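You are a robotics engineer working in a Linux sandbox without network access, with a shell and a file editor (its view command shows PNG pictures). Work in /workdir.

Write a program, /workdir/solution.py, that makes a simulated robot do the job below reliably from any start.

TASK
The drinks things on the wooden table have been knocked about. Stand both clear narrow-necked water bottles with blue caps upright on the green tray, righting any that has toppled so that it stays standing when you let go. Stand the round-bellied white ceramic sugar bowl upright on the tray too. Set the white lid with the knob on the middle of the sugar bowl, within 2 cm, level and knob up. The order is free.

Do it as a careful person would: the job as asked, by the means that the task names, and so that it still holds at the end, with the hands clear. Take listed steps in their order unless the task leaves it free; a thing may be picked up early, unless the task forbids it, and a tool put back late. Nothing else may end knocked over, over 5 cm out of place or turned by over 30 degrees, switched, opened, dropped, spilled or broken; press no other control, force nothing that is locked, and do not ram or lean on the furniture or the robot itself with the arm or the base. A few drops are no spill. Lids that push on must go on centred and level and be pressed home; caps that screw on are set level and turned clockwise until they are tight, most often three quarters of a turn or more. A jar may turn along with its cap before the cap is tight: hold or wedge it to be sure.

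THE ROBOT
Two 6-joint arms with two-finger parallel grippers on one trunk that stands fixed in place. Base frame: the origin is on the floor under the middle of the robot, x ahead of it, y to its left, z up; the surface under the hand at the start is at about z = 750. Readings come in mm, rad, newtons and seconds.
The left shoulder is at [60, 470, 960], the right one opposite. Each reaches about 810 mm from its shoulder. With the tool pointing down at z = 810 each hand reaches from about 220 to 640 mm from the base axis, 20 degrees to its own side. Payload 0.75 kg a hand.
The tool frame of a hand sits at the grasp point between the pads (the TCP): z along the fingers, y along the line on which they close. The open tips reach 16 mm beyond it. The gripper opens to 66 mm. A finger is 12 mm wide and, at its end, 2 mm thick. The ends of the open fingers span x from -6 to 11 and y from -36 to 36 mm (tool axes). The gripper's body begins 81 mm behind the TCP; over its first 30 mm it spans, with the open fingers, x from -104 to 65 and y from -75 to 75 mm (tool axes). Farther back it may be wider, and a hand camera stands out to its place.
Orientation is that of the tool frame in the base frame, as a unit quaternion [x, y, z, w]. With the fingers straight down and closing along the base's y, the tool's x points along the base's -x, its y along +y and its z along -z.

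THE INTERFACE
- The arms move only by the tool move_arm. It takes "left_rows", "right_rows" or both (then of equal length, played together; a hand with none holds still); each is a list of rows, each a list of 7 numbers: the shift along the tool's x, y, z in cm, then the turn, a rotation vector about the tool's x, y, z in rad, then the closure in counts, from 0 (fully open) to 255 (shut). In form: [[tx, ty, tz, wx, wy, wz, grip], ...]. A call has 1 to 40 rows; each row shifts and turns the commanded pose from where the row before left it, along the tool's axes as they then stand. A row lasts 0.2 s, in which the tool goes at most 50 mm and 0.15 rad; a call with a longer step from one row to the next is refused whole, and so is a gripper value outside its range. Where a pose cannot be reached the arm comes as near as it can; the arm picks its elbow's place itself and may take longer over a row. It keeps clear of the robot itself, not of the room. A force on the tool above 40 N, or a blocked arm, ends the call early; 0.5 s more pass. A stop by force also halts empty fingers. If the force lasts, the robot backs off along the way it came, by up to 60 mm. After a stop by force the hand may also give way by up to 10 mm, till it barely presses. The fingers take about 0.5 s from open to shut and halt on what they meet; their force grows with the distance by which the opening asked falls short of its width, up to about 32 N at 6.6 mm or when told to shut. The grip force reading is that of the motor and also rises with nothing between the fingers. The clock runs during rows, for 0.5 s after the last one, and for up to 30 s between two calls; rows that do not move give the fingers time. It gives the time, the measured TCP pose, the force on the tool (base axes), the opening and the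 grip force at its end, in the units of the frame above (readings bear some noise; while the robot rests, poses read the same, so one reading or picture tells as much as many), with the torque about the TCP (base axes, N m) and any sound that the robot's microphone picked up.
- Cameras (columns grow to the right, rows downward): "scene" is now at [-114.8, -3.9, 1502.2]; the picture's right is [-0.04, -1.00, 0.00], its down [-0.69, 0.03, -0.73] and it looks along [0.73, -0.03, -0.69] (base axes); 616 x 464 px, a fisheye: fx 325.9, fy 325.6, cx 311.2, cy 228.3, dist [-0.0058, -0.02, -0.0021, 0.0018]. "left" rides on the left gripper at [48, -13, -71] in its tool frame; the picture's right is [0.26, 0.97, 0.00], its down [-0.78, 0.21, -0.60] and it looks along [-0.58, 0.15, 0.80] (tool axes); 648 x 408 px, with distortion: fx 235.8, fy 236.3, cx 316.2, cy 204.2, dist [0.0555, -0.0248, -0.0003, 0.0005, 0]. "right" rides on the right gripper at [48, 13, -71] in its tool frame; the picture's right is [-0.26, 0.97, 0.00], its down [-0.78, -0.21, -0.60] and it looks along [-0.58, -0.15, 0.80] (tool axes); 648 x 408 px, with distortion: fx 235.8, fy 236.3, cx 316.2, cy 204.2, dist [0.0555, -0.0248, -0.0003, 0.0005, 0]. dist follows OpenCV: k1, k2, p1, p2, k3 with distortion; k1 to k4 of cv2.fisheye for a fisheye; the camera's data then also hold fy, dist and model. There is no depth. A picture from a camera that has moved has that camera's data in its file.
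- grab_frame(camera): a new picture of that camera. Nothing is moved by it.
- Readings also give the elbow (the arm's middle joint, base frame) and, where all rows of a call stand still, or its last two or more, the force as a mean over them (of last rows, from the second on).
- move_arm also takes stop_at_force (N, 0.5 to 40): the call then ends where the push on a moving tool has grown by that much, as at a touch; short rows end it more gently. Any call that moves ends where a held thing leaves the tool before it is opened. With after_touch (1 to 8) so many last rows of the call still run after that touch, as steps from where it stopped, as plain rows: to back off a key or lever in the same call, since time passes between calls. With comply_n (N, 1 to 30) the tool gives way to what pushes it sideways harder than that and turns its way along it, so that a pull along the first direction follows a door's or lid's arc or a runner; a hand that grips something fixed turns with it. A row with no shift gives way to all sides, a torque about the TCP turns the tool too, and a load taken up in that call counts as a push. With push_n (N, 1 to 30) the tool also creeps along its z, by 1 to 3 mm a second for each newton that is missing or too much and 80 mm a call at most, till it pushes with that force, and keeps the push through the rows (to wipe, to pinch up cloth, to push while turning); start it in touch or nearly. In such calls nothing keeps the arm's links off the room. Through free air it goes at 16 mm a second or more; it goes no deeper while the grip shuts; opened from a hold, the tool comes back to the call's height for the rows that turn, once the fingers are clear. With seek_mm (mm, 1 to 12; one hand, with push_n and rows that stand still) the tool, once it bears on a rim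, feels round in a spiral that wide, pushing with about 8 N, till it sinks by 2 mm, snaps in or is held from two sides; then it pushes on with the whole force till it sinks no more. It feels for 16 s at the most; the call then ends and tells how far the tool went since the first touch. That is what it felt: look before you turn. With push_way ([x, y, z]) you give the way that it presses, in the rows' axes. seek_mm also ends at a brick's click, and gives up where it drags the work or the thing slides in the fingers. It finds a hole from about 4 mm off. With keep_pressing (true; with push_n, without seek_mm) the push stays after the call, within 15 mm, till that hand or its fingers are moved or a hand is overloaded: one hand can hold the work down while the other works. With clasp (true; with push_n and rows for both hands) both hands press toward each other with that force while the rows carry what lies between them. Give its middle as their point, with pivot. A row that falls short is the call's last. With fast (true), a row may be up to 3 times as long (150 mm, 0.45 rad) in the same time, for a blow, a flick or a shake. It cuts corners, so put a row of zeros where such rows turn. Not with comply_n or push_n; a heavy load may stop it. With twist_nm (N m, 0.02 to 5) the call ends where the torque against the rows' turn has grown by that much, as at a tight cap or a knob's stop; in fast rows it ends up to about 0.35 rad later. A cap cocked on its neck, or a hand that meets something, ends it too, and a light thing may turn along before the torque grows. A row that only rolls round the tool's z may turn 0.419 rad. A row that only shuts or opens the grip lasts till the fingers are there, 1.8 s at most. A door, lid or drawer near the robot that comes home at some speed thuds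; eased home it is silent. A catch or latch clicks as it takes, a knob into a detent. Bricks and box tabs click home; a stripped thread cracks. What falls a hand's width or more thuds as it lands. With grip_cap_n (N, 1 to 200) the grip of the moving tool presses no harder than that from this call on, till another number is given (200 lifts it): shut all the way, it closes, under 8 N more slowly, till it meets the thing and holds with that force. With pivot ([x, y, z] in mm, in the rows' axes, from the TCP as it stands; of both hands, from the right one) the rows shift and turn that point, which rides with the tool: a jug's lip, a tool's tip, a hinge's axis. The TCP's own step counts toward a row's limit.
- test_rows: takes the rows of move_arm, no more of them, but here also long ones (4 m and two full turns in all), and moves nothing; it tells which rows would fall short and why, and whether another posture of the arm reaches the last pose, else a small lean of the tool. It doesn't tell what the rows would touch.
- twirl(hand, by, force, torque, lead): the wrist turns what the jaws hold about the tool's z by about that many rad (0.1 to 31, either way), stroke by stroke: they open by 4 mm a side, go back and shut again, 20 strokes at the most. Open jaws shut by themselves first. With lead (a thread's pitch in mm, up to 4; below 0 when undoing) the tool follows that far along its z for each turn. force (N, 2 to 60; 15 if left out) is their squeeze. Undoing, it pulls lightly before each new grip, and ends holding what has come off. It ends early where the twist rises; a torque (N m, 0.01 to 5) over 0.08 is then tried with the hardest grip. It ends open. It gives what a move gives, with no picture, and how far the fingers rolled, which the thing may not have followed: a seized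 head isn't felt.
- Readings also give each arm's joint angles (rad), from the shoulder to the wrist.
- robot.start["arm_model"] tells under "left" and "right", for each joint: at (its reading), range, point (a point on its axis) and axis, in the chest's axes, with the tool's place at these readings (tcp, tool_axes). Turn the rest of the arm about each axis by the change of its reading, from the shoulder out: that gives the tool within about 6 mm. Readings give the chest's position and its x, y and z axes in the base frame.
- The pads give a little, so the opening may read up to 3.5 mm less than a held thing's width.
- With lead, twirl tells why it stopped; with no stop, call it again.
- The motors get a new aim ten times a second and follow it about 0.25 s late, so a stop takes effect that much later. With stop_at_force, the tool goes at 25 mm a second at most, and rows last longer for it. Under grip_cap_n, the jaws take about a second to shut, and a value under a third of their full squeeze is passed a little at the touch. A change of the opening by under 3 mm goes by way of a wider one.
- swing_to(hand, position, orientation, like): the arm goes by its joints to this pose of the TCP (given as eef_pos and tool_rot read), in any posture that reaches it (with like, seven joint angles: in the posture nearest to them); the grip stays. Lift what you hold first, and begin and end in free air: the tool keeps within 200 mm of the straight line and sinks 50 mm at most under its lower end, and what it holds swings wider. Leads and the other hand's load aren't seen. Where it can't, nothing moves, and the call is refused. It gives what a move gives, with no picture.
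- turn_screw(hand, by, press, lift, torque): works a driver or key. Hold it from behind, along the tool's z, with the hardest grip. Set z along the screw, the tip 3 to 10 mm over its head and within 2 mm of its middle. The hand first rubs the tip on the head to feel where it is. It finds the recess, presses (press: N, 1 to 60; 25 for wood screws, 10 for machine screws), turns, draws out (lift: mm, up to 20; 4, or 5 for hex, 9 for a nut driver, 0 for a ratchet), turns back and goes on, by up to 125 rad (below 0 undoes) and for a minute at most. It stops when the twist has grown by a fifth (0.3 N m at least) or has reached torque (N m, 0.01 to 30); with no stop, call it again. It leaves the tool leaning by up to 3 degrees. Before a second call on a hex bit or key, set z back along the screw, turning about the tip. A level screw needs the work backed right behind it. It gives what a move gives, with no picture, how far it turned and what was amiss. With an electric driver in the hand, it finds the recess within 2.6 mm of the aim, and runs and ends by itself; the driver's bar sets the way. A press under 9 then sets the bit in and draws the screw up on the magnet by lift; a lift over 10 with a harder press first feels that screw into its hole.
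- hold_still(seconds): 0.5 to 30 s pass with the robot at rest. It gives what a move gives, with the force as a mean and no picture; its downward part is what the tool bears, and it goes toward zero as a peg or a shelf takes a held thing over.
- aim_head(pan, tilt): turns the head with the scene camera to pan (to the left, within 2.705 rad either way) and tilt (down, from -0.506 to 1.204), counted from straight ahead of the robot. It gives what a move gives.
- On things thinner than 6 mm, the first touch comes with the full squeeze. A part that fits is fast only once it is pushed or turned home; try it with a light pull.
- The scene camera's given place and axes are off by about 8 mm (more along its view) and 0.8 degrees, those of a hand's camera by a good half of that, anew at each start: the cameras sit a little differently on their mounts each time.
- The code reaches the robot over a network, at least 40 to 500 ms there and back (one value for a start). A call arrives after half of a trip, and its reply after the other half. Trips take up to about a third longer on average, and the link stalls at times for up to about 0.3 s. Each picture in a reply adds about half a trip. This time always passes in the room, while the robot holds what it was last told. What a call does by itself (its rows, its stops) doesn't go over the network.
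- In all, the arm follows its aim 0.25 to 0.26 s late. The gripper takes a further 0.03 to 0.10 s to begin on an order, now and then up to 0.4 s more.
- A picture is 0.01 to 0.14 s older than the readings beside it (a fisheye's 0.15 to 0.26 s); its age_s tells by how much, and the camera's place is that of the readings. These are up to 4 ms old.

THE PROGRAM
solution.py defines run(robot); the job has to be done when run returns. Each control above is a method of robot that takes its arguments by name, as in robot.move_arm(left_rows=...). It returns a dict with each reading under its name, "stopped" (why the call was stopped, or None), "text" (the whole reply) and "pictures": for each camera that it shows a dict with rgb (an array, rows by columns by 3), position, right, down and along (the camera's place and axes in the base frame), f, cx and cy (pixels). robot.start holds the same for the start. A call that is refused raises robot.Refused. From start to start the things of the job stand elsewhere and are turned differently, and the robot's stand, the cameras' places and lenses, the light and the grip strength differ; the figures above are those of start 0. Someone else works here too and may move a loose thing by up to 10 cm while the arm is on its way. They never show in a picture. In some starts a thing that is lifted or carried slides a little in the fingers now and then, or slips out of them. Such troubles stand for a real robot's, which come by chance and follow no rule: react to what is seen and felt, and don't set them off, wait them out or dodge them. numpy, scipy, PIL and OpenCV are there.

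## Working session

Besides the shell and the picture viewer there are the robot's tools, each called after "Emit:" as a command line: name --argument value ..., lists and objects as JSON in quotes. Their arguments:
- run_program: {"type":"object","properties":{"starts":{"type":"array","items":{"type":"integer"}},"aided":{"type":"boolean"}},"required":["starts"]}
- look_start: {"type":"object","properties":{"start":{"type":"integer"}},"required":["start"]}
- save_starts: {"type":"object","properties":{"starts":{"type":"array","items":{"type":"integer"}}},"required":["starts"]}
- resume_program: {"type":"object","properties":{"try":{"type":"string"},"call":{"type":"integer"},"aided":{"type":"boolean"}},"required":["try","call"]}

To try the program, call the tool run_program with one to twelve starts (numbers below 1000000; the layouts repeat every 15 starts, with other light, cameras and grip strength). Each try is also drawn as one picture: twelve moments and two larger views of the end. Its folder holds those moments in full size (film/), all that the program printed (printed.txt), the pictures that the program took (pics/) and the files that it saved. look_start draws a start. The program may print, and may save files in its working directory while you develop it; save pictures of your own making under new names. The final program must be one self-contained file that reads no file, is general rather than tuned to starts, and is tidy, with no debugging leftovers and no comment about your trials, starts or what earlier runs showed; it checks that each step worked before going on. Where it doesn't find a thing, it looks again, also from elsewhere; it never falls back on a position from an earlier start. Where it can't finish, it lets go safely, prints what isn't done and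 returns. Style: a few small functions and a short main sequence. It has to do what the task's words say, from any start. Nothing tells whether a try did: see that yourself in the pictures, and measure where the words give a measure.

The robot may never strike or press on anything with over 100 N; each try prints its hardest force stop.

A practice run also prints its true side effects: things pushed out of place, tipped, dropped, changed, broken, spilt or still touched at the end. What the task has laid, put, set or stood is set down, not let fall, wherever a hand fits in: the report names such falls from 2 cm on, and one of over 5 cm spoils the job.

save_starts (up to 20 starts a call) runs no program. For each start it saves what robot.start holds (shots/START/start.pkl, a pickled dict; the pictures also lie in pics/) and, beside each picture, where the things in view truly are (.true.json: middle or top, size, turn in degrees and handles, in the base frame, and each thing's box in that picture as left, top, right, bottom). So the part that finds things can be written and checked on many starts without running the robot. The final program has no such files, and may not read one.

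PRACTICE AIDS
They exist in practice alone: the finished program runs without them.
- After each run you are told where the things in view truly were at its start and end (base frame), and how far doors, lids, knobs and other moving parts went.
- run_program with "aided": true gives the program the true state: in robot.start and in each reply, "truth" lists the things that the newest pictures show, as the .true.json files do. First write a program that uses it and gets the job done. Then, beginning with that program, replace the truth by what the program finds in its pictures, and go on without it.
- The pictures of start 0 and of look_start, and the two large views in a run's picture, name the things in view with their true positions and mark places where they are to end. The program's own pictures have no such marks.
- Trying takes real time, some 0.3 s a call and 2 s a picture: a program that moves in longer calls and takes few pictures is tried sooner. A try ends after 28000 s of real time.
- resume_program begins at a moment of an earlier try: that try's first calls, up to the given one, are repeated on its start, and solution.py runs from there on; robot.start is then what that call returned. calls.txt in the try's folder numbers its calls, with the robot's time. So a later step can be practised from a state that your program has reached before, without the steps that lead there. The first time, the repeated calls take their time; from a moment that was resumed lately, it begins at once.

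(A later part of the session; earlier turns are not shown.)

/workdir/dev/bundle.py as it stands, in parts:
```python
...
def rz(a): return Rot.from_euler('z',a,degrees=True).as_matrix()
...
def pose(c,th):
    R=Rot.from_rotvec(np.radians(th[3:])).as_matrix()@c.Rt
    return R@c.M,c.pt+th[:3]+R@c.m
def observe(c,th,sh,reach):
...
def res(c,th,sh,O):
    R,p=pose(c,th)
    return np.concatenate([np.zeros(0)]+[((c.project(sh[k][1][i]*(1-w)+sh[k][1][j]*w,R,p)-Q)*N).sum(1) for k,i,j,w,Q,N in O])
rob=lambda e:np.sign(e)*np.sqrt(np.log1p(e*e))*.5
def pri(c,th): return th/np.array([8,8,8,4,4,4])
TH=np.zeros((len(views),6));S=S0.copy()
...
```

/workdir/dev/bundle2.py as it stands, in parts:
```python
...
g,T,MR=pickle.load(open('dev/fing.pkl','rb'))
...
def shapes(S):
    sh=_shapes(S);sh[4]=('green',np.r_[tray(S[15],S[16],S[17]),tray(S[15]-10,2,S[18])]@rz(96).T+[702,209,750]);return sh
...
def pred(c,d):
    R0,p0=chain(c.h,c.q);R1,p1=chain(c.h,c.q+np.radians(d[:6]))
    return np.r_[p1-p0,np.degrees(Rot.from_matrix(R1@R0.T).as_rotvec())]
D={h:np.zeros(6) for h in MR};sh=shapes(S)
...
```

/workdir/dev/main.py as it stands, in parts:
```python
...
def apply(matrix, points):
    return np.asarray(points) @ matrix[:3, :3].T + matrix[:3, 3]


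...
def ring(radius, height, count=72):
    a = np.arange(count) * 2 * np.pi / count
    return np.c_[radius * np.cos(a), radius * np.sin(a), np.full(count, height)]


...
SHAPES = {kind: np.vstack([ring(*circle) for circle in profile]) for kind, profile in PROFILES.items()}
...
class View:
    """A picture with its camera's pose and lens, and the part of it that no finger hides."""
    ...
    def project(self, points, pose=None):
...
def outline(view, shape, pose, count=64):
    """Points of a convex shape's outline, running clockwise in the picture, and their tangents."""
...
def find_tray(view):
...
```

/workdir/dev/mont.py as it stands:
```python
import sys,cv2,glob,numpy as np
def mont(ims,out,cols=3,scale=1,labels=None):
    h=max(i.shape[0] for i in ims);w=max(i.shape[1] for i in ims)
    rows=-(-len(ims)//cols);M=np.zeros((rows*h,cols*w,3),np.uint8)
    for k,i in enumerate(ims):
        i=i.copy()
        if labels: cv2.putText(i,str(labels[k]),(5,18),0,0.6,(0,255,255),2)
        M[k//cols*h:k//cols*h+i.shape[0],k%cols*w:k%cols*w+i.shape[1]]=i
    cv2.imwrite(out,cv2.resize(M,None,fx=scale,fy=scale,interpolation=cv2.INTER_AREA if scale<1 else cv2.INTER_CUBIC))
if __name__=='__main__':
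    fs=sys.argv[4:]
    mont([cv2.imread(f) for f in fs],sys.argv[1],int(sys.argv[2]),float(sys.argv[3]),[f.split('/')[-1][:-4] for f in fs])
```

```bash
cd /workdir && ls runs/005_start1 runs/005_start1/pics shots/1 shots/1/pics; cat shots/1/pics/*scene.true.json | head -80; cat > dev/t_show.py <<'E'
import sys,pickle,glob; sys.path.insert(0,'dev')
from mont import *
ims=[];lab=[]
for f in sorted(glob.glob('runs/005*/log.pkl')):
    log=pickle.load(open(f,'rb'))
    r=[r for r in log[1:] if 'scene' in r['pictures']][0]
    ims.append(r['pictures']['scene']['rgb'][60:400,80:560,::-1]);lab.append(f[5:-8])
mont(ims,'v/a.png',3,1.2,lab)
E
python dev/t_show.py
```

```text
runs/005_start1:
calls.txt
film
film.png
log.pkl
pics
printed.txt
solution.py

runs/005_start1/pics:
000_left.json
000_left.png
000_right.json
000_right.png
000_scene.json
000_scene.png
007_scene.json
007_scene.png
009_left.json
009_left.png
011_left.json
011_left.png
014_left.json
014_left.png
018_left.json
018_left.png
023_right.json
023_right.png
026_right.json
026_right.png
029_right.json
029_right.png
033_right.json
033_right.png

shots/1:
pics
start.pkl

shots/1/pics:
000_left.json
000_left.png
000_left.true.json
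000_right.json
000_right.png
000_right.true.json
000_scene.json
000_scene.png
000_scene.true.json
{"time_s": 0.0, "things": [{"name": "water bottle", "centre": [340.0, -50.0, 782.0], "size": [64.0, 64.0, 213.0], "yaw": 1.0, "tilt": 90, "foot_top_z": [740.0, 824.0], "box": [281, 158, 363, 185]}, {"name": "canteen tray", "top": [582.0, 230.0, 754.0], "size": [370.0, 260.0], "yaw": 90.0}, {"name": "water bottle", "centre": [281.0, -176.0, 856.0], "size": [64.0, 64.0, 213.0], "yaw": 42.0, "tilt": 0, "foot_top_z": [750.0, 963.0], "box": [361, 144, 398, 206]}, {"name": "sugar bowl", "centre": [308.0, 323.0, 782.0], "size": [89.0, 89.0, 65.0], "yaw": 153.0, "tilt": 0, "foot_top_z": [750.0, 815.0], "box": [163, 166, 198, 203]}, {"name": "sugar bowl lid", "centre": [351.0, 98.0, 768.0], "size": [78.0, 78.0, 36.0], "yaw": -90.0, "tilt": 0, "foot_top_z": [750.0, 786.0], "handles": [[351.0, 98.0, 782.0]], "box": [252, 161, 283, 187]}, {"name": "lid", "centre": [281.0, -176.0, 960.0], "size": [32.0, 32.0, 13.0], "yaw": 42.0, "tilt": 0, "foot_top_z": [953.0, 966.0], "box": [381, 136, 398, 152]}, {"name": "lid", "centre": [343.0, -153.0, 782.0], "size": [32.0, 32.0, 13.0], "yaw": 1.0, "tilt": 90, "foot_top_z": [761.0, 803.0]}, {"name": "paper cup", "centre": [270.0, 540.0, 805.0], "size": [83.0, 81.0, 110.0], "yaw": -110.0, "tilt": 0, "foot_top_z": [750.0, 860.0], "box": [85, 173, 127, 219]}, {"name": "small basket lid", "centre": [500.0, 746.0, 1036.0], "size": [240.0, 170.0, 8.0], "yaw": -88.0, "tilt": 0, "foot_top_z": [1032.0, 1040.0], "box": [14, 71, 81, 128]}, {"name": "near box clip", "centre": [624.0, 602.0, 911.0], "moves": "turns", "axis": [0.0, -1.0, 0.0], "pivot": [624.0, 602.0, 892.0], "now": -0.0, "shut_open": [0.0, 100.0], "box": [101, 81, 126, 96]}, {"name": "small lidded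 basket", "centre": [500.0, 746.0, 992.0], "size": [240.0, 170.0, 80.0], "yaw": -88.0, "tilt": 0, "foot_top_z": [952.0, 1032.0], "box": [13, 72, 99, 148]}, {"name": "medium basket lid", "centre": [500.0, 738.0, 948.0], "size": [270.0, 196.0, 8.0], "yaw": -94.0, "tilt": 0, "foot_top_z": [943.0, 952.0], "box": [26, 87, 104, 148]}, {"name": "cup lid", "centre": [478.0, -190.0, 765.0], "size": [94.0, 93.0, 19.0], "yaw": -68.0, "tilt": 0, "foot_top_z": [755.0, 774.0], "box": [353, 122, 385, 147]}, {"name": "cup lid", "centre": [478.0, -190.0, 759.0], "size": [94.0, 93.0, 19.0], "yaw": 75.0, "tilt": 0, "foot_top_z": [750.0, 769.0], "box": [354, 124, 384, 150]}, {"name": "medium lidded basket", "centre": [500.0, 738.0, 898.0], "size": [270.0, 196.0, 90.0], "yaw": -94.0, "tilt": 0, "foot_top_z": [853.0, 943.0], "box": [25, 87, 118, 167]}, {"name": "cup lid", "centre": [481.0, -252.0, 782.0], "size": [94.0, 93.0, 19.0], "yaw": -161.0, "tilt": 4, "foot_top_z": [768.0, 795.0], "box": [376, 118, 406, 143]}]}
```

View /workdir/v/a.png

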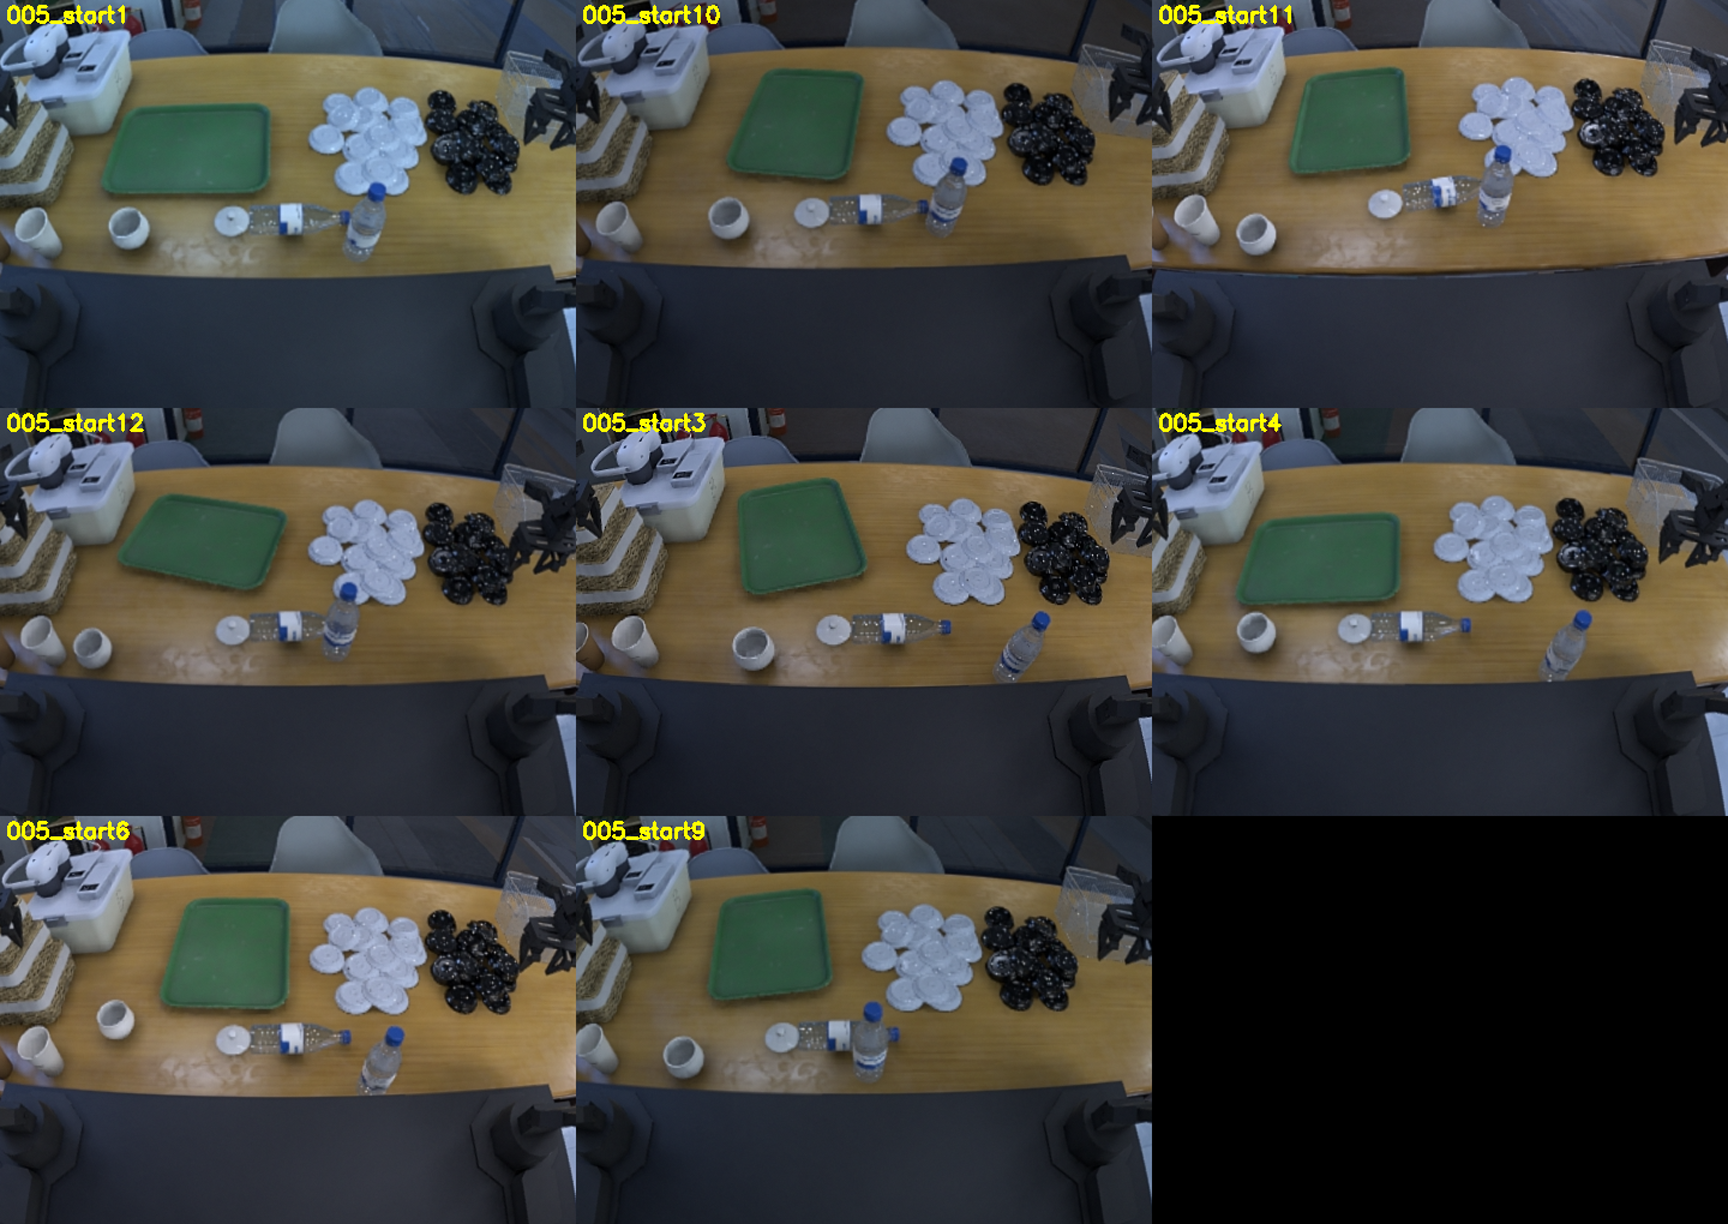

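```bash
cd /workdir && cat > dev/t_show.py <<'E'
import sys,pickle,glob; sys.path.insert(0,'dev')
from mont import *
from main import *
ims=[];lab=[]
for f in sorted(glob.glob('runs/005*/log.pkl'))[:4]:
    log=pickle.load(open(f,'rb'))
    r=[r for r in log[1:] if 'scene' in r['pictures']][0]
    v=View(r['pictures']['scene']);t=find_tray(v)
    tt=[x for x in r['truth'] if 'tray' in x['name']][0] if isinstance(r['truth'],list) else r['truth']
    print(t.at,t.score,np.degrees(np.arctan2(t.pose[1,0],t.pose[0,0])),tt)
    im=cv2.resize(r['pictures']['scene']['rgb'][:,:,::-1],None,fx=3,fy=3)
    for p in v.project(apply(t.pose,outline(v,SHAPES['tray'],t.pose)[0])): cv2.circle(im,tuple(((p+.5)*3).astype(int)),2,(0,0,255),-1)
    ims.append(im[270:720,400:1050]);lab.append(f[5:-8])
mont(ims,'v/a.png',2,1,lab)
E
python dev/t_show.py
```

```text
[596.10940631 262.98594066 750.        ] 0.42838557561475077 90.06141879464634 {'name': 'canteen tray', 'top': [582.0, 230.0, 754.0], 'size': [370.0, 260.0], 'yaw': 90.0}
[716.88181303 173.35478746 750.        ] 0.4191879290416438 173.17560146079893 {'name': 'canteen tray', 'top': [664.0, 148.0, 754.0], 'size': [370.0, 260.0], 'yaw': -7.0}
[715.18380922 251.04042076 750.        ] 0.4040256531380957 4.907749256411555 {'name': 'canteen tray', 'top': [714.0, 215.0, 754.0], 'size': [370.0, 260.0], 'yaw': -176.0}
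[665.15195904 218.66558454 750.        ] 0.4025296029116625 74.58160606013541 {'name': 'canteen tray', 'top': [660.0, 206.0, 754.0], 'size': [370.0, 260.0], 'yaw': -105.0}
```

View /workdir/v/a.png

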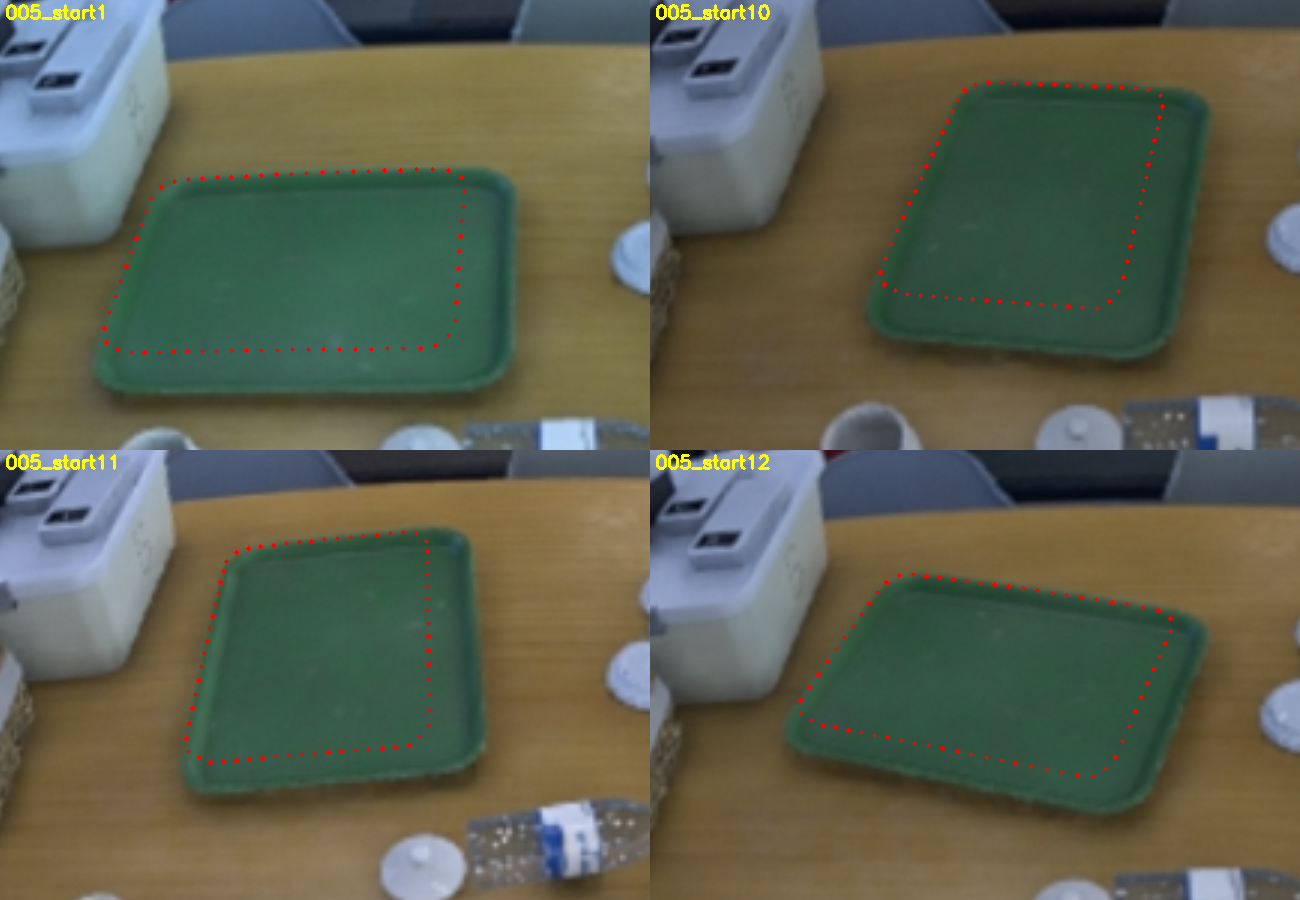

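```bash
cd /workdir && cat dev/bundle2.py | head -70
```

```text
import sys,pickle; sys.path.insert(0,'dev')
from vis import *
from mont import mont
from scipy.optimize import least_squares
np.set_printoptions(precision=1,suppress=True,linewidth=200)
src=open('dev/fing.py').read()
exec(src[src.index('# shape'):src.index('g=np.array')]);exec(src[src.index('def obs'):src.index('for it,reach')].replace('def res','def fres').replace('pri=','fpri='))
g,T,MR=pickle.load(open('dev/fing.pkl','rb'))
src=open('dev/bundle.py').read()
exec(src[src.index('def tray'):src.index('views=[]')]);exec(src[src.index('def pose'):src.index('TH=np.zeros')])
_shapes=shapes
def shapes(S):
    sh=_shapes(S);sh[4]=('green',np.r_[tray(S[15],S[16],S[17]),tray(S[15]-10,2,S[18])]@rz(96).T+[702,209,750]);return sh
S=np.array([28.4,38.6,44.5,44,42.,39.3,38.8, 39.2,8,36.5,11.3, 14.9,13.8,15.6,-12, 30,22,0,-12]);S0=S.copy();SS=np.r_[SS,3];SS[16]=1
def feature(rgb,kind):
    r,g,b=rgb[...,0],rgb[...,1],rgb[...,2]
    return {'white':lambda:np.minimum(r,b),'blue':lambda:b-r,'green':lambda:150*(g-r)/(g+r+10),'dark':lambda:-np.maximum(r,b)}[kind]()
run=sys.argv[1]
log=pickle.load(open(f'runs/{run}/log.pkl','rb'))
views=[];last=None
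for r in log:
    if 'left_eef_pos' in r: last=r
    for h,p in r['pictures'].items():
        c=Cam(p);c.h=h
        if h!='scene':
            c.Rt=c.R@MR[h].T;c.pt=c.p-c.Rt@mount(h)[1];c.q=own(h,last[h+'_joint angles']);views.append(c)
for h in MR:
    V=[(0,h,c) for c in views if c.h==h][:6];th=np.zeros(6)
    for reach in(25,20,12,8,5,3,3):
        O=[obs(v,th,g,reach) for v in V]
        th=least_squares(lambda t:np.r_[np.concatenate([rob(fres(v,t,g,o)/max(.3,reach/8)) for v,o in zip(V,O)])/2,fpri(t)],th).x
    print(h,'mount',th)
    for c in views:
        if c.h==h: c.M=MR[h]@Rot.from_rotvec(th[3:]/100).as_matrix();c.m=mount(h)[1]+th[:3]
print('fk check',np.abs([chain(c.h,c.q)[1]-c.pt for c in views]).max(0))
def pred(c,d):
    R0,p0=chain(c.h,c.q);R1,p1=chain(c.h,c.q+np.radians(d[:6]))
    return np.r_[p1-p0,np.degrees(Rot.from_matrix(R1@R0.T).as_rotvec())]
D={h:np.zeros(6) for h in MR};sh=shapes(S)
for rnd,reaches in enumerate(((25,25,15,10,6,4),(20,12,8,5,3),(10,6,4,3))):
    TH=[];O=[];J=[]
    for c in views:
        t0=pred(c,D[c.h]);t=t0
        for reach in reaches:
            o=observe(c,t,sh,reach)
            r=least_squares(lambda t:np.r_[rob(res(c,t,sh,o)/(reach/6)),pri(c,t-t0)],t,max_nfev=15);t=r.x
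        TH.append(t);O.append(o);J.append(np.sqrt(np.diag(np.linalg.inv(r.jac.T@r.jac))))
    for h in MR:
        D[h]=least_squares(lambda d:np.concatenate([d/6]+[rob((pred(c,d)-t)/np.hypot(j,[3,3,3,1,1,1]))*2 for c,t,j in zip(views,TH,J) if c.h==h]),D[h]).x
    print(D)
ims=[]
for k,c in enumerate(views):
    e=res(c,TH[k],sh,O[k]);d=TH[k]-pred(c,D[c.h]);Z=rot([0,0,c.q[0]])
    if len(sys.argv)>2:print(k,c.h[0],c.q,'dp',Z.T@TH[k][:3],'rot',Z.T@TH[k][3:],'| left over',Z.T@d[:3],Z.T@d[3:],'sd',J[k][:3].max().round(1),J[k][3:].max().round(1),len(e),np.median(abs(e)).round(2))
    im=c.pic['rgb'][...,::-1].copy();R,p=pose(c,TH[k])
    for kk,i,j,w,Q,N in O[k]:
        for q in c.project(sh[kk][1][i]*(1-w)+sh[kk][1][j]*w,R,p): cv2.circle(im,tuple(q.round().astype(int)),1,(0,0,255),-1)
    ims.append(im)
pickle.dump([(c.h,c.q,t,j,np.median(abs(res(c,t,sh,o)))) for c,t,j,o in zip(views,TH,J,O)],open(f'dev/err_{run}.pkl','wb'))
mont(ims,'v/a.png',6,.5,list(range(len(ims))))
```

```bash
cd /workdir && grep -n -A6 "def tray" dev/bundle.py; cat > dev/t_tray.py <<'E'
import sys,pickle,glob; sys.path.insert(0,'dev')
from main import *
import main
for m in (22,26,30,34):
  for rad in (25,35,45):
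    def te(inset,h):
        c=ring(rad-inset,h);c[:,:2]+=np.where(c[:,:2]>0,1,-1)*(np.array([185,130])+m-rad);return c
    SHAPES['tray']=np.vstack([te(0,22),te(12,2)])
    sc=[]
    for f in sorted(glob.glob('runs/005*/log.pkl')):
        log=pickle.load(open(f,'rb'))
        r=[r for r in log[1:] if 'scene' in r['pictures']][0]
        v=View(r['pictures']['scene']);t=find_tray(v);sc.append(t.score if t else 0)
    print(m,rad,np.round(sc,2),np.mean(sc).round(2))
E
python dev/t_tray.py
```

```text
8:def tray(rad,z,dx=0):
9-    a=np.linspace(0,np.pi/2,10)
10-    return np.concatenate([np.c_[sx*(185+dx-rad+rad*np.cos(a)),sy*(130+dx-rad+rad*np.sin(a)),np.full(10,z)] for sx in(-1,1) for sy in(-1,1)])
11-def rz(a): return Rot.from_euler('z',a,degrees=True).as_matrix()
12-S0=np.array([28,38,44.5,44,42.,38.5,37, 39,9,36,12, 15.5,14.5,16,-11, 30,21,0])
13-SS=np.array([3,3,.3,2,2,2,2, .5,3,2,3, 1,1,1,3, 10,3,1])
14-def shapes(S):
22 25 [0.45 0.44 0.63 0.77 0.47 0.42 0.6  0.57] 0.54
22 35 [0.45 0.42 0.64 0.77 0.47 0.46 0.62 0.62] 0.56
22 45 [0.48 0.44 0.65 0.88 0.49 0.44 0.64 0.63] 0.58
26 25 [0.68 0.46 0.54 0.41 0.7  0.74 0.58 0.54] 0.58
26 35 [0.72 0.45 0.57 0.41 0.74 0.76 0.59 0.53] 0.6
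26 45 [0.75 0.46 0.58 0.44 0.8  0.8  0.68 0.6 ] 0.64
30 25 [0.31 0.77 0.39 0.39 0.4  0.44 0.36 0.43] 0.44
30 35 [0.33 0.8  0.41 0.41 0.4  0.47 0.38 0.44] 0.45
30 45 [0.58 0.89 0.45 0.42 0.45 0.5  0.43 0.51] 0.53
34 25 [0.   0.43 0.37 0.37 0.37 0.38 0.37 0.38] 0.33
34 35 [0.   0.43 0.39 0.41 0.37 0.37 0.37 0.38] 0.34
34 45 [0.   0.47 0.42 0.41 0.44 0.4  0.42 0.39] 0.37
```

```bash
cd /workdir && python - <<'E'
import json,glob
for i in range(20):
    t=json.load(open(f'shots/{i}/pics/000_scene.true.json'))['things']
    print(i,[(x['top'],x['size'],x['yaw']) for x in t if 'tray' in x['name']])
E
python dev/bundle2.py 004_start0
```

```text
0 [([702.0, 209.0, 754.0], [370.0, 260.0], 96.0)]
1 [([582.0, 230.0, 754.0], [370.0, 260.0], 90.0)]
2 [([656.0, 150.0, 754.0], [370.0, 260.0], 97.0)]
3 [([679.0, 165.0, 754.0], [370.0, 260.0], 14.0)]
4 [([576.0, 266.0, 754.0], [370.0, 260.0], -88.0)]
5 [([608.0, 179.0, 754.0], [370.0, 260.0], -86.0)]
6 [([648.0, 127.0, 754.0], [370.0, 260.0], -2.0)]
7 [([674.0, 204.0, 754.0], [370.0, 260.0], 90.0)]
8 [([708.0, 190.0, 754.0], [370.0, 260.0], 4.0)]
9 [([678.0, 219.0, 754.0], [370.0, 260.0], -173.0)]
left mount [-0.3  3.4  4.7 -0.4 -0.5  0.1]
right mount [-0.5  5.1  0.2  0.1  0.6  1. ]
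fk check [1.9 1.4 1.2]
{'left': array([-1.6,  0.6, -0.3,  3.1, -1.3,  4.1]), 'right': array([ 0. , -0.2,  0.6,  1.2, -2.5,  1.4])}
{'left': array([-1.7,  0.4, -0.2,  3.3, -1.4,  4.1]), 'right': array([ 0.1, -0.1,  0.5,  1.2, -2.4,  1.4])}
{'left': array([-1.7,  0.4, -0.2,  3.4, -1.4,  4.1]), 'right': array([-0. , -0.1,  0.5,  1.2, -2.3,  1.3])}Traceback (most recent call last):
  File "<stdin>", line 4, in <module>
KeyError: 'top'
```

View /workdir/v/a.png

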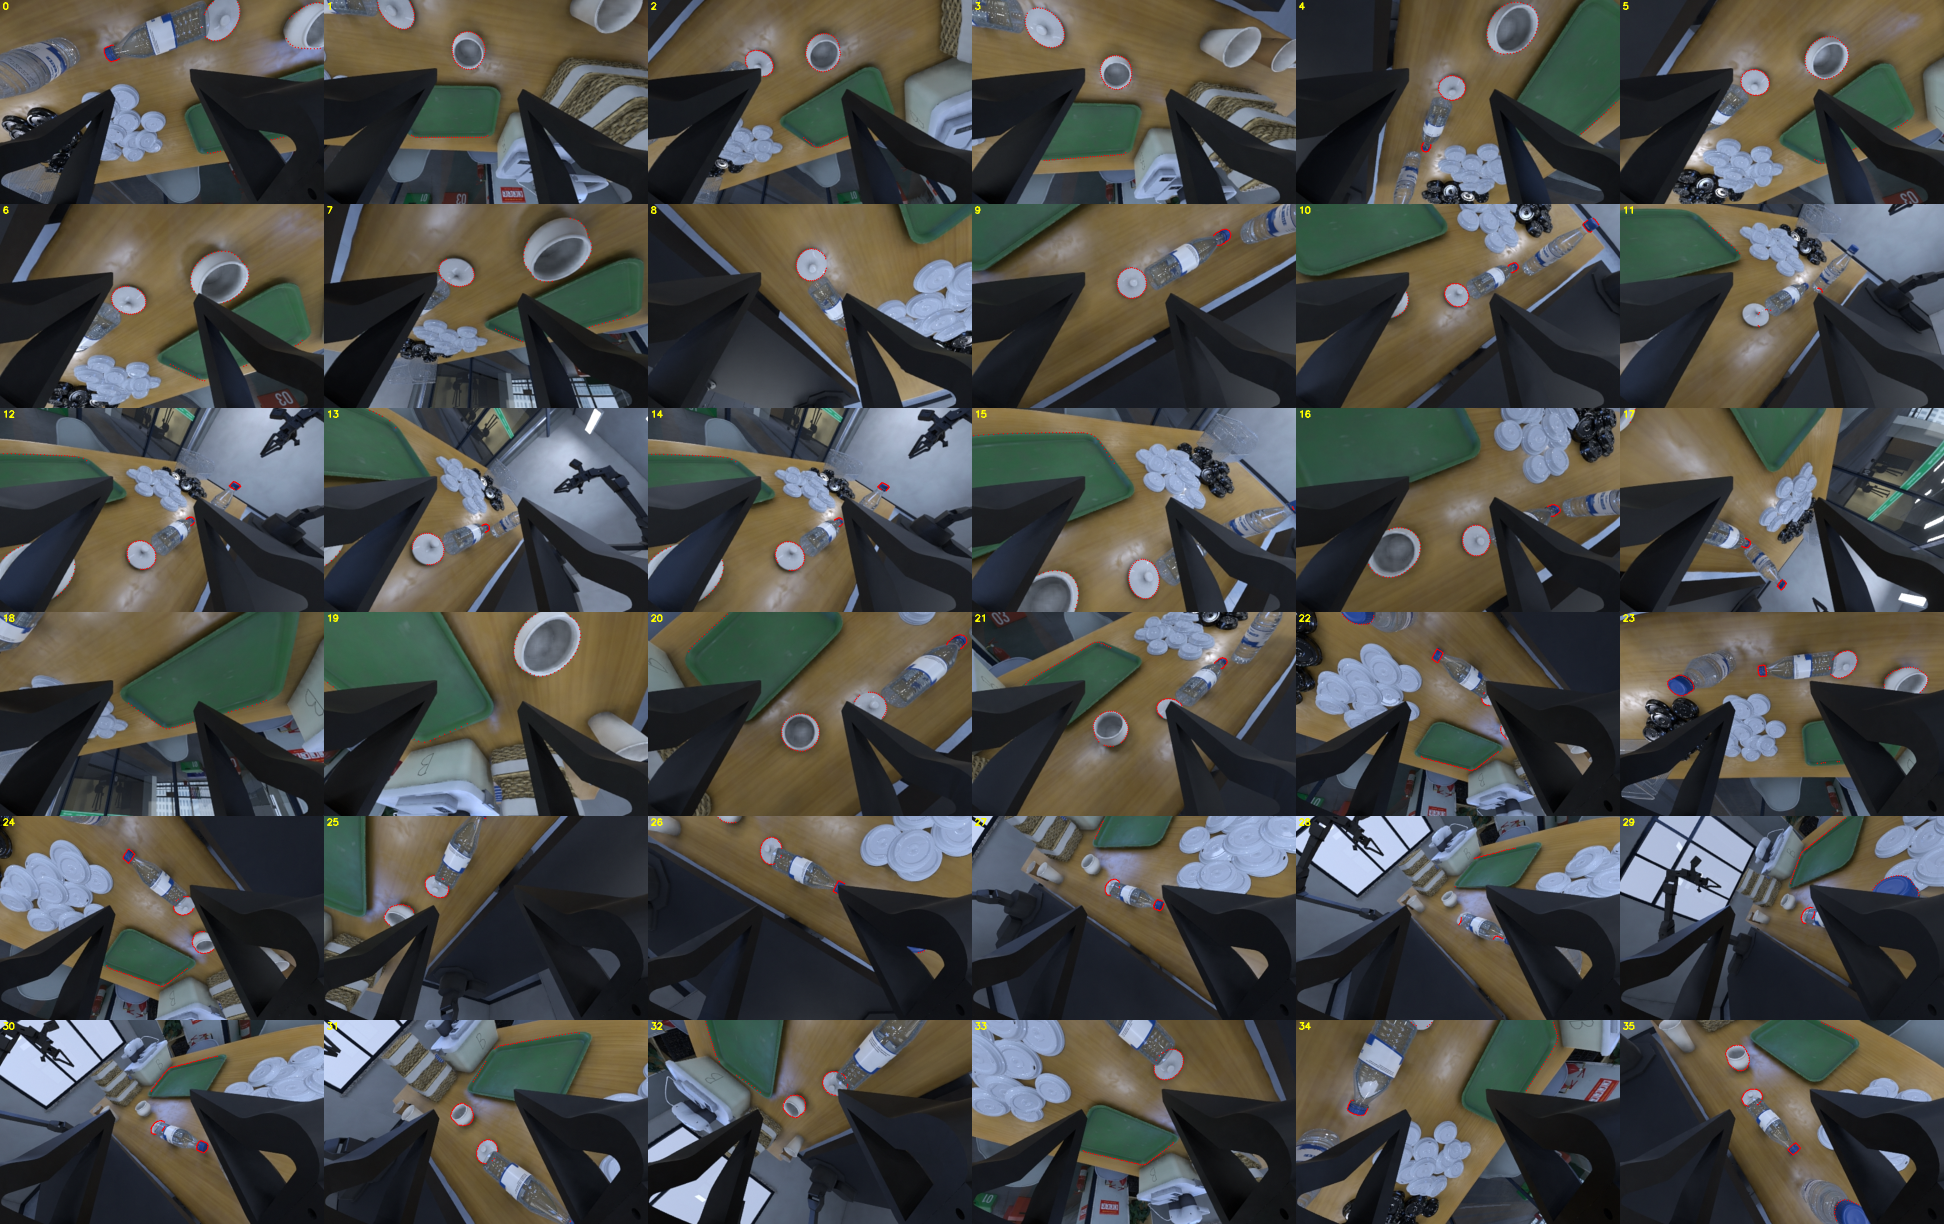

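```bash
cd /workdir && python - <<'E'
import json,glob
for i in range(10,15):
    t=json.load(open(f'shots/{i}/pics/000_scene.true.json'))['things']
    print(i,[x for x in t if 'tray' in x['name']])
E
sed -e 's/30,22,0,-12\]);S0/45,22,25,10]);S0/' dev/bundle2.py > dev/bundle3.py
cat >> dev/bundle3.py <<'E'
from scipy.optimize import least_squares
def sh_of(x):
    s=shapes(S)
    def tr(rad,z,hx,hy):
        a=np.linspace(0,np.pi/2,10)
        return np.concatenate([np.c_[sx*(hx-rad+rad*np.cos(a)),sy*(hy-rad+rad*np.sin(a)),np.full(10,z)] for sx in(-1,1) for sy in(-1,1)])
    s[4]=('green',np.r_[tr(x[0],x[1],x[2],x[3]),tr(x[0]-x[4],2,x[2]-x[4],x[3]-x[4])]@rz(96).T+[702,209,750]);return s
x=np.array([45,22,210,155,15.])
for it in range(4):
    sh=sh_of(x);O=[observe(c,t,sh,4) for c,t in zip(views,TH)]
    x=least_squares(lambda x:np.concatenate([rob(res(c,t,sh_of(x),o)) for c,t,o in zip(views,TH,O)]+[(x-[45,22,210,155,15.])/10]),x,max_nfev=6).x
    sh=sh_of(x)
    for k,c in enumerate(views):
        t0=pred(c,D[c.h]);o=O[k]
        TH[k]=least_squares(lambda t:np.r_[rob(res(c,t,sh,o)/.5),pri(c,t-t0)],TH[k],max_nfev=10).x
    print(x)
for h in MR: print(h,least_squares(lambda d:np.concatenate([d/6]+[rob((pred(c,d)-t)/np.hypot(j,[3,3,3,1,1,1]))*2 for c,t,j in zip(views,TH,J) if c.h==h]),D[h]).x)
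E
python dev/bundle3.py 004_start0 x
```

```text
10 [{'name': 'canteen tray', 'top': [664.0, 148.0, 754.0], 'size': [370.0, 260.0], 'yaw': -7.0}, {'name': 'canteen tray', 'centre': [664.0, 148.0, 761.0], 'size': [430.0, 320.0, 22.0], 'yaw': -7.0, 'tilt': 0, 'foot_top_z': [750.0, 772.0], 'box': [129, 63, 236, 175]}]
11 [{'name': 'canteen tray', 'top': [714.0, 215.0, 754.0], 'size': [370.0, 260.0], 'yaw': -176.0}]
12 [{'name': 'canteen tray', 'top': [660.0, 206.0, 754.0], 'size': [370.0, 260.0], 'yaw': -105.0}]
13 [{'name': 'canteen tray', 'top': [591.0, 245.0, 754.0], 'size': [370.0, 260.0], 'yaw': -89.0}]
14 [{'name': 'canteen tray', 'top': [691.0, 201.0, 754.0], 'size': [370.0, 260.0], 'yaw': -1.0}]
left mount [-0.3  3.4  4.7 -0.4 -0.5  0.1]
right mount [-0.5  5.1  0.2  0.1  0.6  1. ]
fk check [1.9 1.4 1.2]
{'left': array([-1.9, -0.4,  1. ,  3.5, -2.4,  4.1]), 'right': array([ 0.8, -1.2,  2.1,  0.3, -3.7,  1.6])}
{'left': array([-2. , -0.4,  1.1,  3.7, -2.4,  4.1]), 'right': array([ 0.9, -1.3,  2.2,  0.2, -3.8,  1.6])}
{'left': array([-2. , -0.4,  1.1,  3.7, -2.4,  4.2]), 'right': array([ 0.8, -1.2,  2.1,  0.3, -3.6,  1.5])}
0 r [1.  0.5 1.  0.  1.6 1. ] dp [ 3.4  6.6 -1.6] rot [ 0.3 -2.5 -0.8] | left over [-1.4 -1.5 -1.3] [-0.   0.3 -0.1] sd 1.1 0.2 119 0.17
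1 l [-0.6 -0.1  1.6 -0.   1.6 -0.5] dp [ 2.   1.3 -3. ] rot [ 3.9 -2.5 -6.3] | left over [-2.2  0.4 -0.2] [ 0.2 -0.8 -0. ] sd 1.1 0.2 132 0.23
2 l [-0.7 -0.   1.7  0.   1.5 -0. ] dp [ 2.5  1.4 -3.5] rot [ 3.5 -2.6 -6.4] | left over [-1.6  0.9 -0.9] [-0.2 -1.   0. ] sd 1.1 0.2 145 0.2
3 l [-0.7  0.1  1.5  0.   1.7 -0.8] dp [ 3.   0.4 -3. ] rot [ 3.2 -2.2 -6.3] | left over [-1.2 -0.   0.5] [ 0.3 -0.5  0. ] sd 1.1 0.2 148 0.21
4 l [-0.8  0.1  1.7  0.   1.5  0.5] dp [ 3.9 -1.5 -2.8] rot [ 3.1 -2.2 -6.5] | left over [ 0.1 -1.4  0. ] [-0.2 -0.6  0.4] sd 0.7 0.1 154 0.18
5 l [-0.8  0.1  1.7  0.   1.5  0. ] dp [ 4.1  0.2 -3. ] rot [ 3.  -2.3 -6.8] | left over [ 0.4  0.2 -0.1] [-0.2 -0.6  0.1] sd 0.8 0.2 150 0.23
6 l [-0.8  0.1  1.9  0.   1.1 -0. ] dp [ 3.7 -1.1 -2.3] rot [ 3.1 -2.3 -7.8] | left over [ 0.9 -0.3 -0. ] [-0.  -0.6  0.1] sd 0.4 0.1 134 0.24
7 l [-0.8 -0.1  2.2  0.   0.8 -0. ] dp [ 3.  -4.5 -0.5] rot [ 4.7 -2.5 -8. ] | left over [ 0.7 -0.9  0.3] [ 0.3 -0.8 -0.1] sd 0.4 0.1 115 0.27
8 l [-0.8  0.2  1.4  0.   1.4  1.5] dp [ 3.  -4.4 -2.9] rot [ 3.5 -2.  -5.9] | left over [-1.  -1.8 -0.9] [-0.2 -0.4  0.8] sd 6.3 1.4 48 0.09
9 l [-0.8 -0.   1.9  0.   0.8  2.9] dp [ 0.8 -7.3 -1.5] rot [ 5.5 -1.9 -6.5] | left over [-1.6 -0.7 -1.8] [ 0.1 -0.2  0.4] sd 6.8 1.6 90 0.1
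10 l [-0.8 -0.6  2.6  0.2  0.1  2.7] dp [  0.6 -11.1   3.9] rot [ 6.2 -1.1 -6.3] | left over [1.  0.9 2.6] [-0.3  0.7  0. ] sd 1.9 0.2 143 0.22
11 l [-0.7 -0.4  2.8 -0.  -0.6  2.9] dp [ -1.1 -21.2   1.9] rot [ 8.4 -2.8 -8.7] | left over [ 2.6 -2.6 -1.2] [ 2.  -0.9 -2.9] sd 7.0 0.9 32 0.66
12 l [-0.7 -0.1  2.8  0.  -1.1  2.9] dp [ -5.  -25.2   4. ] rot [ 6.1 -1.7 -5. ] | left over [ 1.3 -1.  -0.9] [0.6 0.3 0.5] sd 0.6 0.1 162 0.17
13 l [-0.7 -0.   2.8 -0.  -1.2  2.5] dp [ -5.4 -24.8   3.7] rot [ 5.9 -1.8 -5.1] | left over [ 0.9 -0.4 -1.3] [0.4 0.1 0.3] sd 1.4 0.2 89 0.26
14 l [-0.7 -0.   2.8  0.  -1.2  2.9] dp [ -5.1 -25.1   3.9] rot [ 6.  -1.7 -4.9] | left over [ 1.3 -0.8 -1. ] [0.6 0.3 0.6] sd 0.6 0.1 159 0.2
15 l [-0.6  0.   2.3  0.  -0.4  2.9] dp [ -3.3 -20.5   2.7] rot [ 6.9 -1.7 -5.4] | left over [-0.2  1.3 -0.7] [0.4 0.3 0.7] sd 0.5 0.1 125 0.23
16 l [-0.6  0.   2.  -0.   0.3  2.9] dp [ -0.7 -15.8   1.3] rot [ 5.4 -1.2 -7.2] | left over [-1.  -2.4 -0.6] [-0.7  0.6 -0.4] sd 0.8 0.2 130 0.24
17 l [-0.6  0.   2.   0.   0.3  1.5] dp [ -2.7 -15.5   2.9] rot [ 6.3 -2.2 -6.2] | left over [-3.1 -2.1  1. ] [ 0.1 -0.4  0.5] sd 5.1 0.6 83 0.23
18 l [-0.6  0.2  1.6 -0.   1.   0. ] dp [ 7.2 -1.2 -1.7] rot [ 5.  -2.3 -6.8] | left over [ 4.   4.7 -1.4] [ 0.2 -0.6  0.1] sd 2.3 0.3 59 0.1
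19 l [-0.5  0.5  1.2 -0.   1.4 -1.5] dp [ 0.9 -4.8 -1.8] rot [ 4.6 -1.9 -7.2] | left over [-3.1 -0.1 -0.2] [ 1.  -0.2 -0.4] sd 1.8 0.5 54 0.08
20 l [-0.6 -0.2  2.2 -0.   0.3 -2.9] dp [-2.  -9.8  0.8] rot [ 6.5 -1.9 -6.1] | left over [-2.4  0.8 -0.6] [ 0.3 -0.1  0.5] sd 0.6 0.1 141 0.14
21 l [-0.6 -0.7  2.8 -0.  -0.2 -2.9] dp [ -3.2 -21.3   3.5] rot [ 6.5 -1.7 -7.1] | left over [-1.3 -8.1  1.7] [-0.4  0.2 -1.6] sd 0.9 0.1 165 0.26
22 r [ 0.9  0.1  1.3  0.   1.7 -0. ] dp [ 3.7  9.4 -0.5] rot [-0.1 -3.  -0.7] | left over [-0.1  2.8  1.8] [-0.5 -0.2 -0. ] sd 1.0 0.2 172 0.25
23 r [ 1.   0.4  1.  -0.   1.9  0.8] dp [ 4.5  7.6 -2.3] rot [ 0.1 -2.4 -0.6] | left over [-0.5  0.5 -0.5] [-0.1  0.3  0. ] sd 1.0 0.1 212 0.23
24 r [1.  0.4 1.  0.  1.9 0. ] dp [ 4.2  9.9 -2.6] rot [-0.2 -3.  -0.6] | left over [-0.8  2.8 -0.8] [-0.4 -0.2  0. ] sd 1.4 0.2 182 0.22
25 r [ 1.   0.3  1.1  0.   1.7 -1.5] dp [ 2.4  7.6 -2.9] rot [ 1.1 -3.6 -0.7] | left over [-2.2  0.4 -1.5] [ 0.8 -0.9 -0. ] sd 3.3 0.5 79 0.19
26 r [ 0.9 -0.2  1.9  0.   0.9 -2.9] dp [-1.   6.   0.4] rot [ 1.7 -3.3 -0.5] | left over [-2.2 -0.3  0.2] [ 0.7 -0.5  0.1] sd 1.8 0.4 88 0.17
27 r [ 0.8 -0.8  2.5  0.   0.4 -2.9] dp [-1.8  4.3  2. ] rot [ 1.9 -3.3 -0.1] | left over [-0.5  0.4  2. ] [ 0.3 -0.5  0.1] sd 3.5 0.5 95 0.12
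28 r [ 0.8 -0.8  2.8 -0.  -0.3 -2.9] dp [-0.3 -2.2  1. ] rot [ 2.  -1.3  1.1] | left over [ 5.6 -6.4 -0.3] [0.2 1.4 0.5] sd 5.5 0.7 56 0.19
29 r [ 0.9 -0.8  2.8  0.  -0.3 -2.5] dp [-4.4 10.1  5.4] rot [ 1.8 -3.2  2.5] | left over [1.4 6.5 4.1] [-0.  -0.5  2.1] sd 1.5 0.2 110 0.16
30 r [ 0.9 -0.8  2.8 -0.  -0.3 -2.9] dp [-5.   1.9  0.4] rot [ 1.1 -2.9  0.1] | left over [ 0.8 -1.8 -1. ] [-0.7 -0.1 -0.4] sd 2.0 0.2 153 0.11
31 r [ 0.9  0.1  2.   0.  -0.2 -2.9] dp [-2.9  3.   1.9] rot [ 1.  -3.1 -0.4] | left over [ 2.6 -3.7 -4.7] [-0.7 -0.4 -0.5] sd 1.6 0.2 164 0.28
32 r [ 0.9  0.2  1.4  0.   1.  -1.5] dp [0.3 8.6 1.5] rot [ 1.  -3.8 -0.8] | left over [-1.5  0.5 -1.4] [-0.1 -1.  -0.3] sd 2.8 0.4 112 0.17
33 r [ 0.9  0.6  0.8  0.   1.6 -0. ] dp [ 3.1  9.6 -2.8] rot [-0.1 -3.3 -1. ] | left over [-2.4  1.2 -3.8] [-0.6 -0.5 -0.4] sd 2.0 0.2 100 0.11
34 r [0.9 0.3 1.4 0.  1.  1.5] dp [3.7 8.2 5. ] rot [ 0.2 -2.  -1. ] | left over [1.7 0.  2.1] [-0.8  0.8 -0.4] sd 1.9 0.4 85 0.21
35 r [ 0.9 -0.4  2.3  0.   0.2  2.9] dp [-2.8  3.8  3.5] rot [ 1.7 -2.9  0.1] | left over [ 0.3 -1.8  0.7] [ 0.1 -0.2  0.2] sd 1.1 0.2 213 0.23
[ 47.4  19.9 212.2 158.7  17.9]
[ 49.8  19.2 213.2 159.6  15. ]
[ 51.1  18.9 213.8 160.1  18.4]
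[ 51.4  18.8 214.1 160.2  15. ]
left [-2.1 -0.4  0.9  3.6 -2.2  4. ]
right [ 0.8 -1.2  2.   0.4 -3.6  1.5]
```

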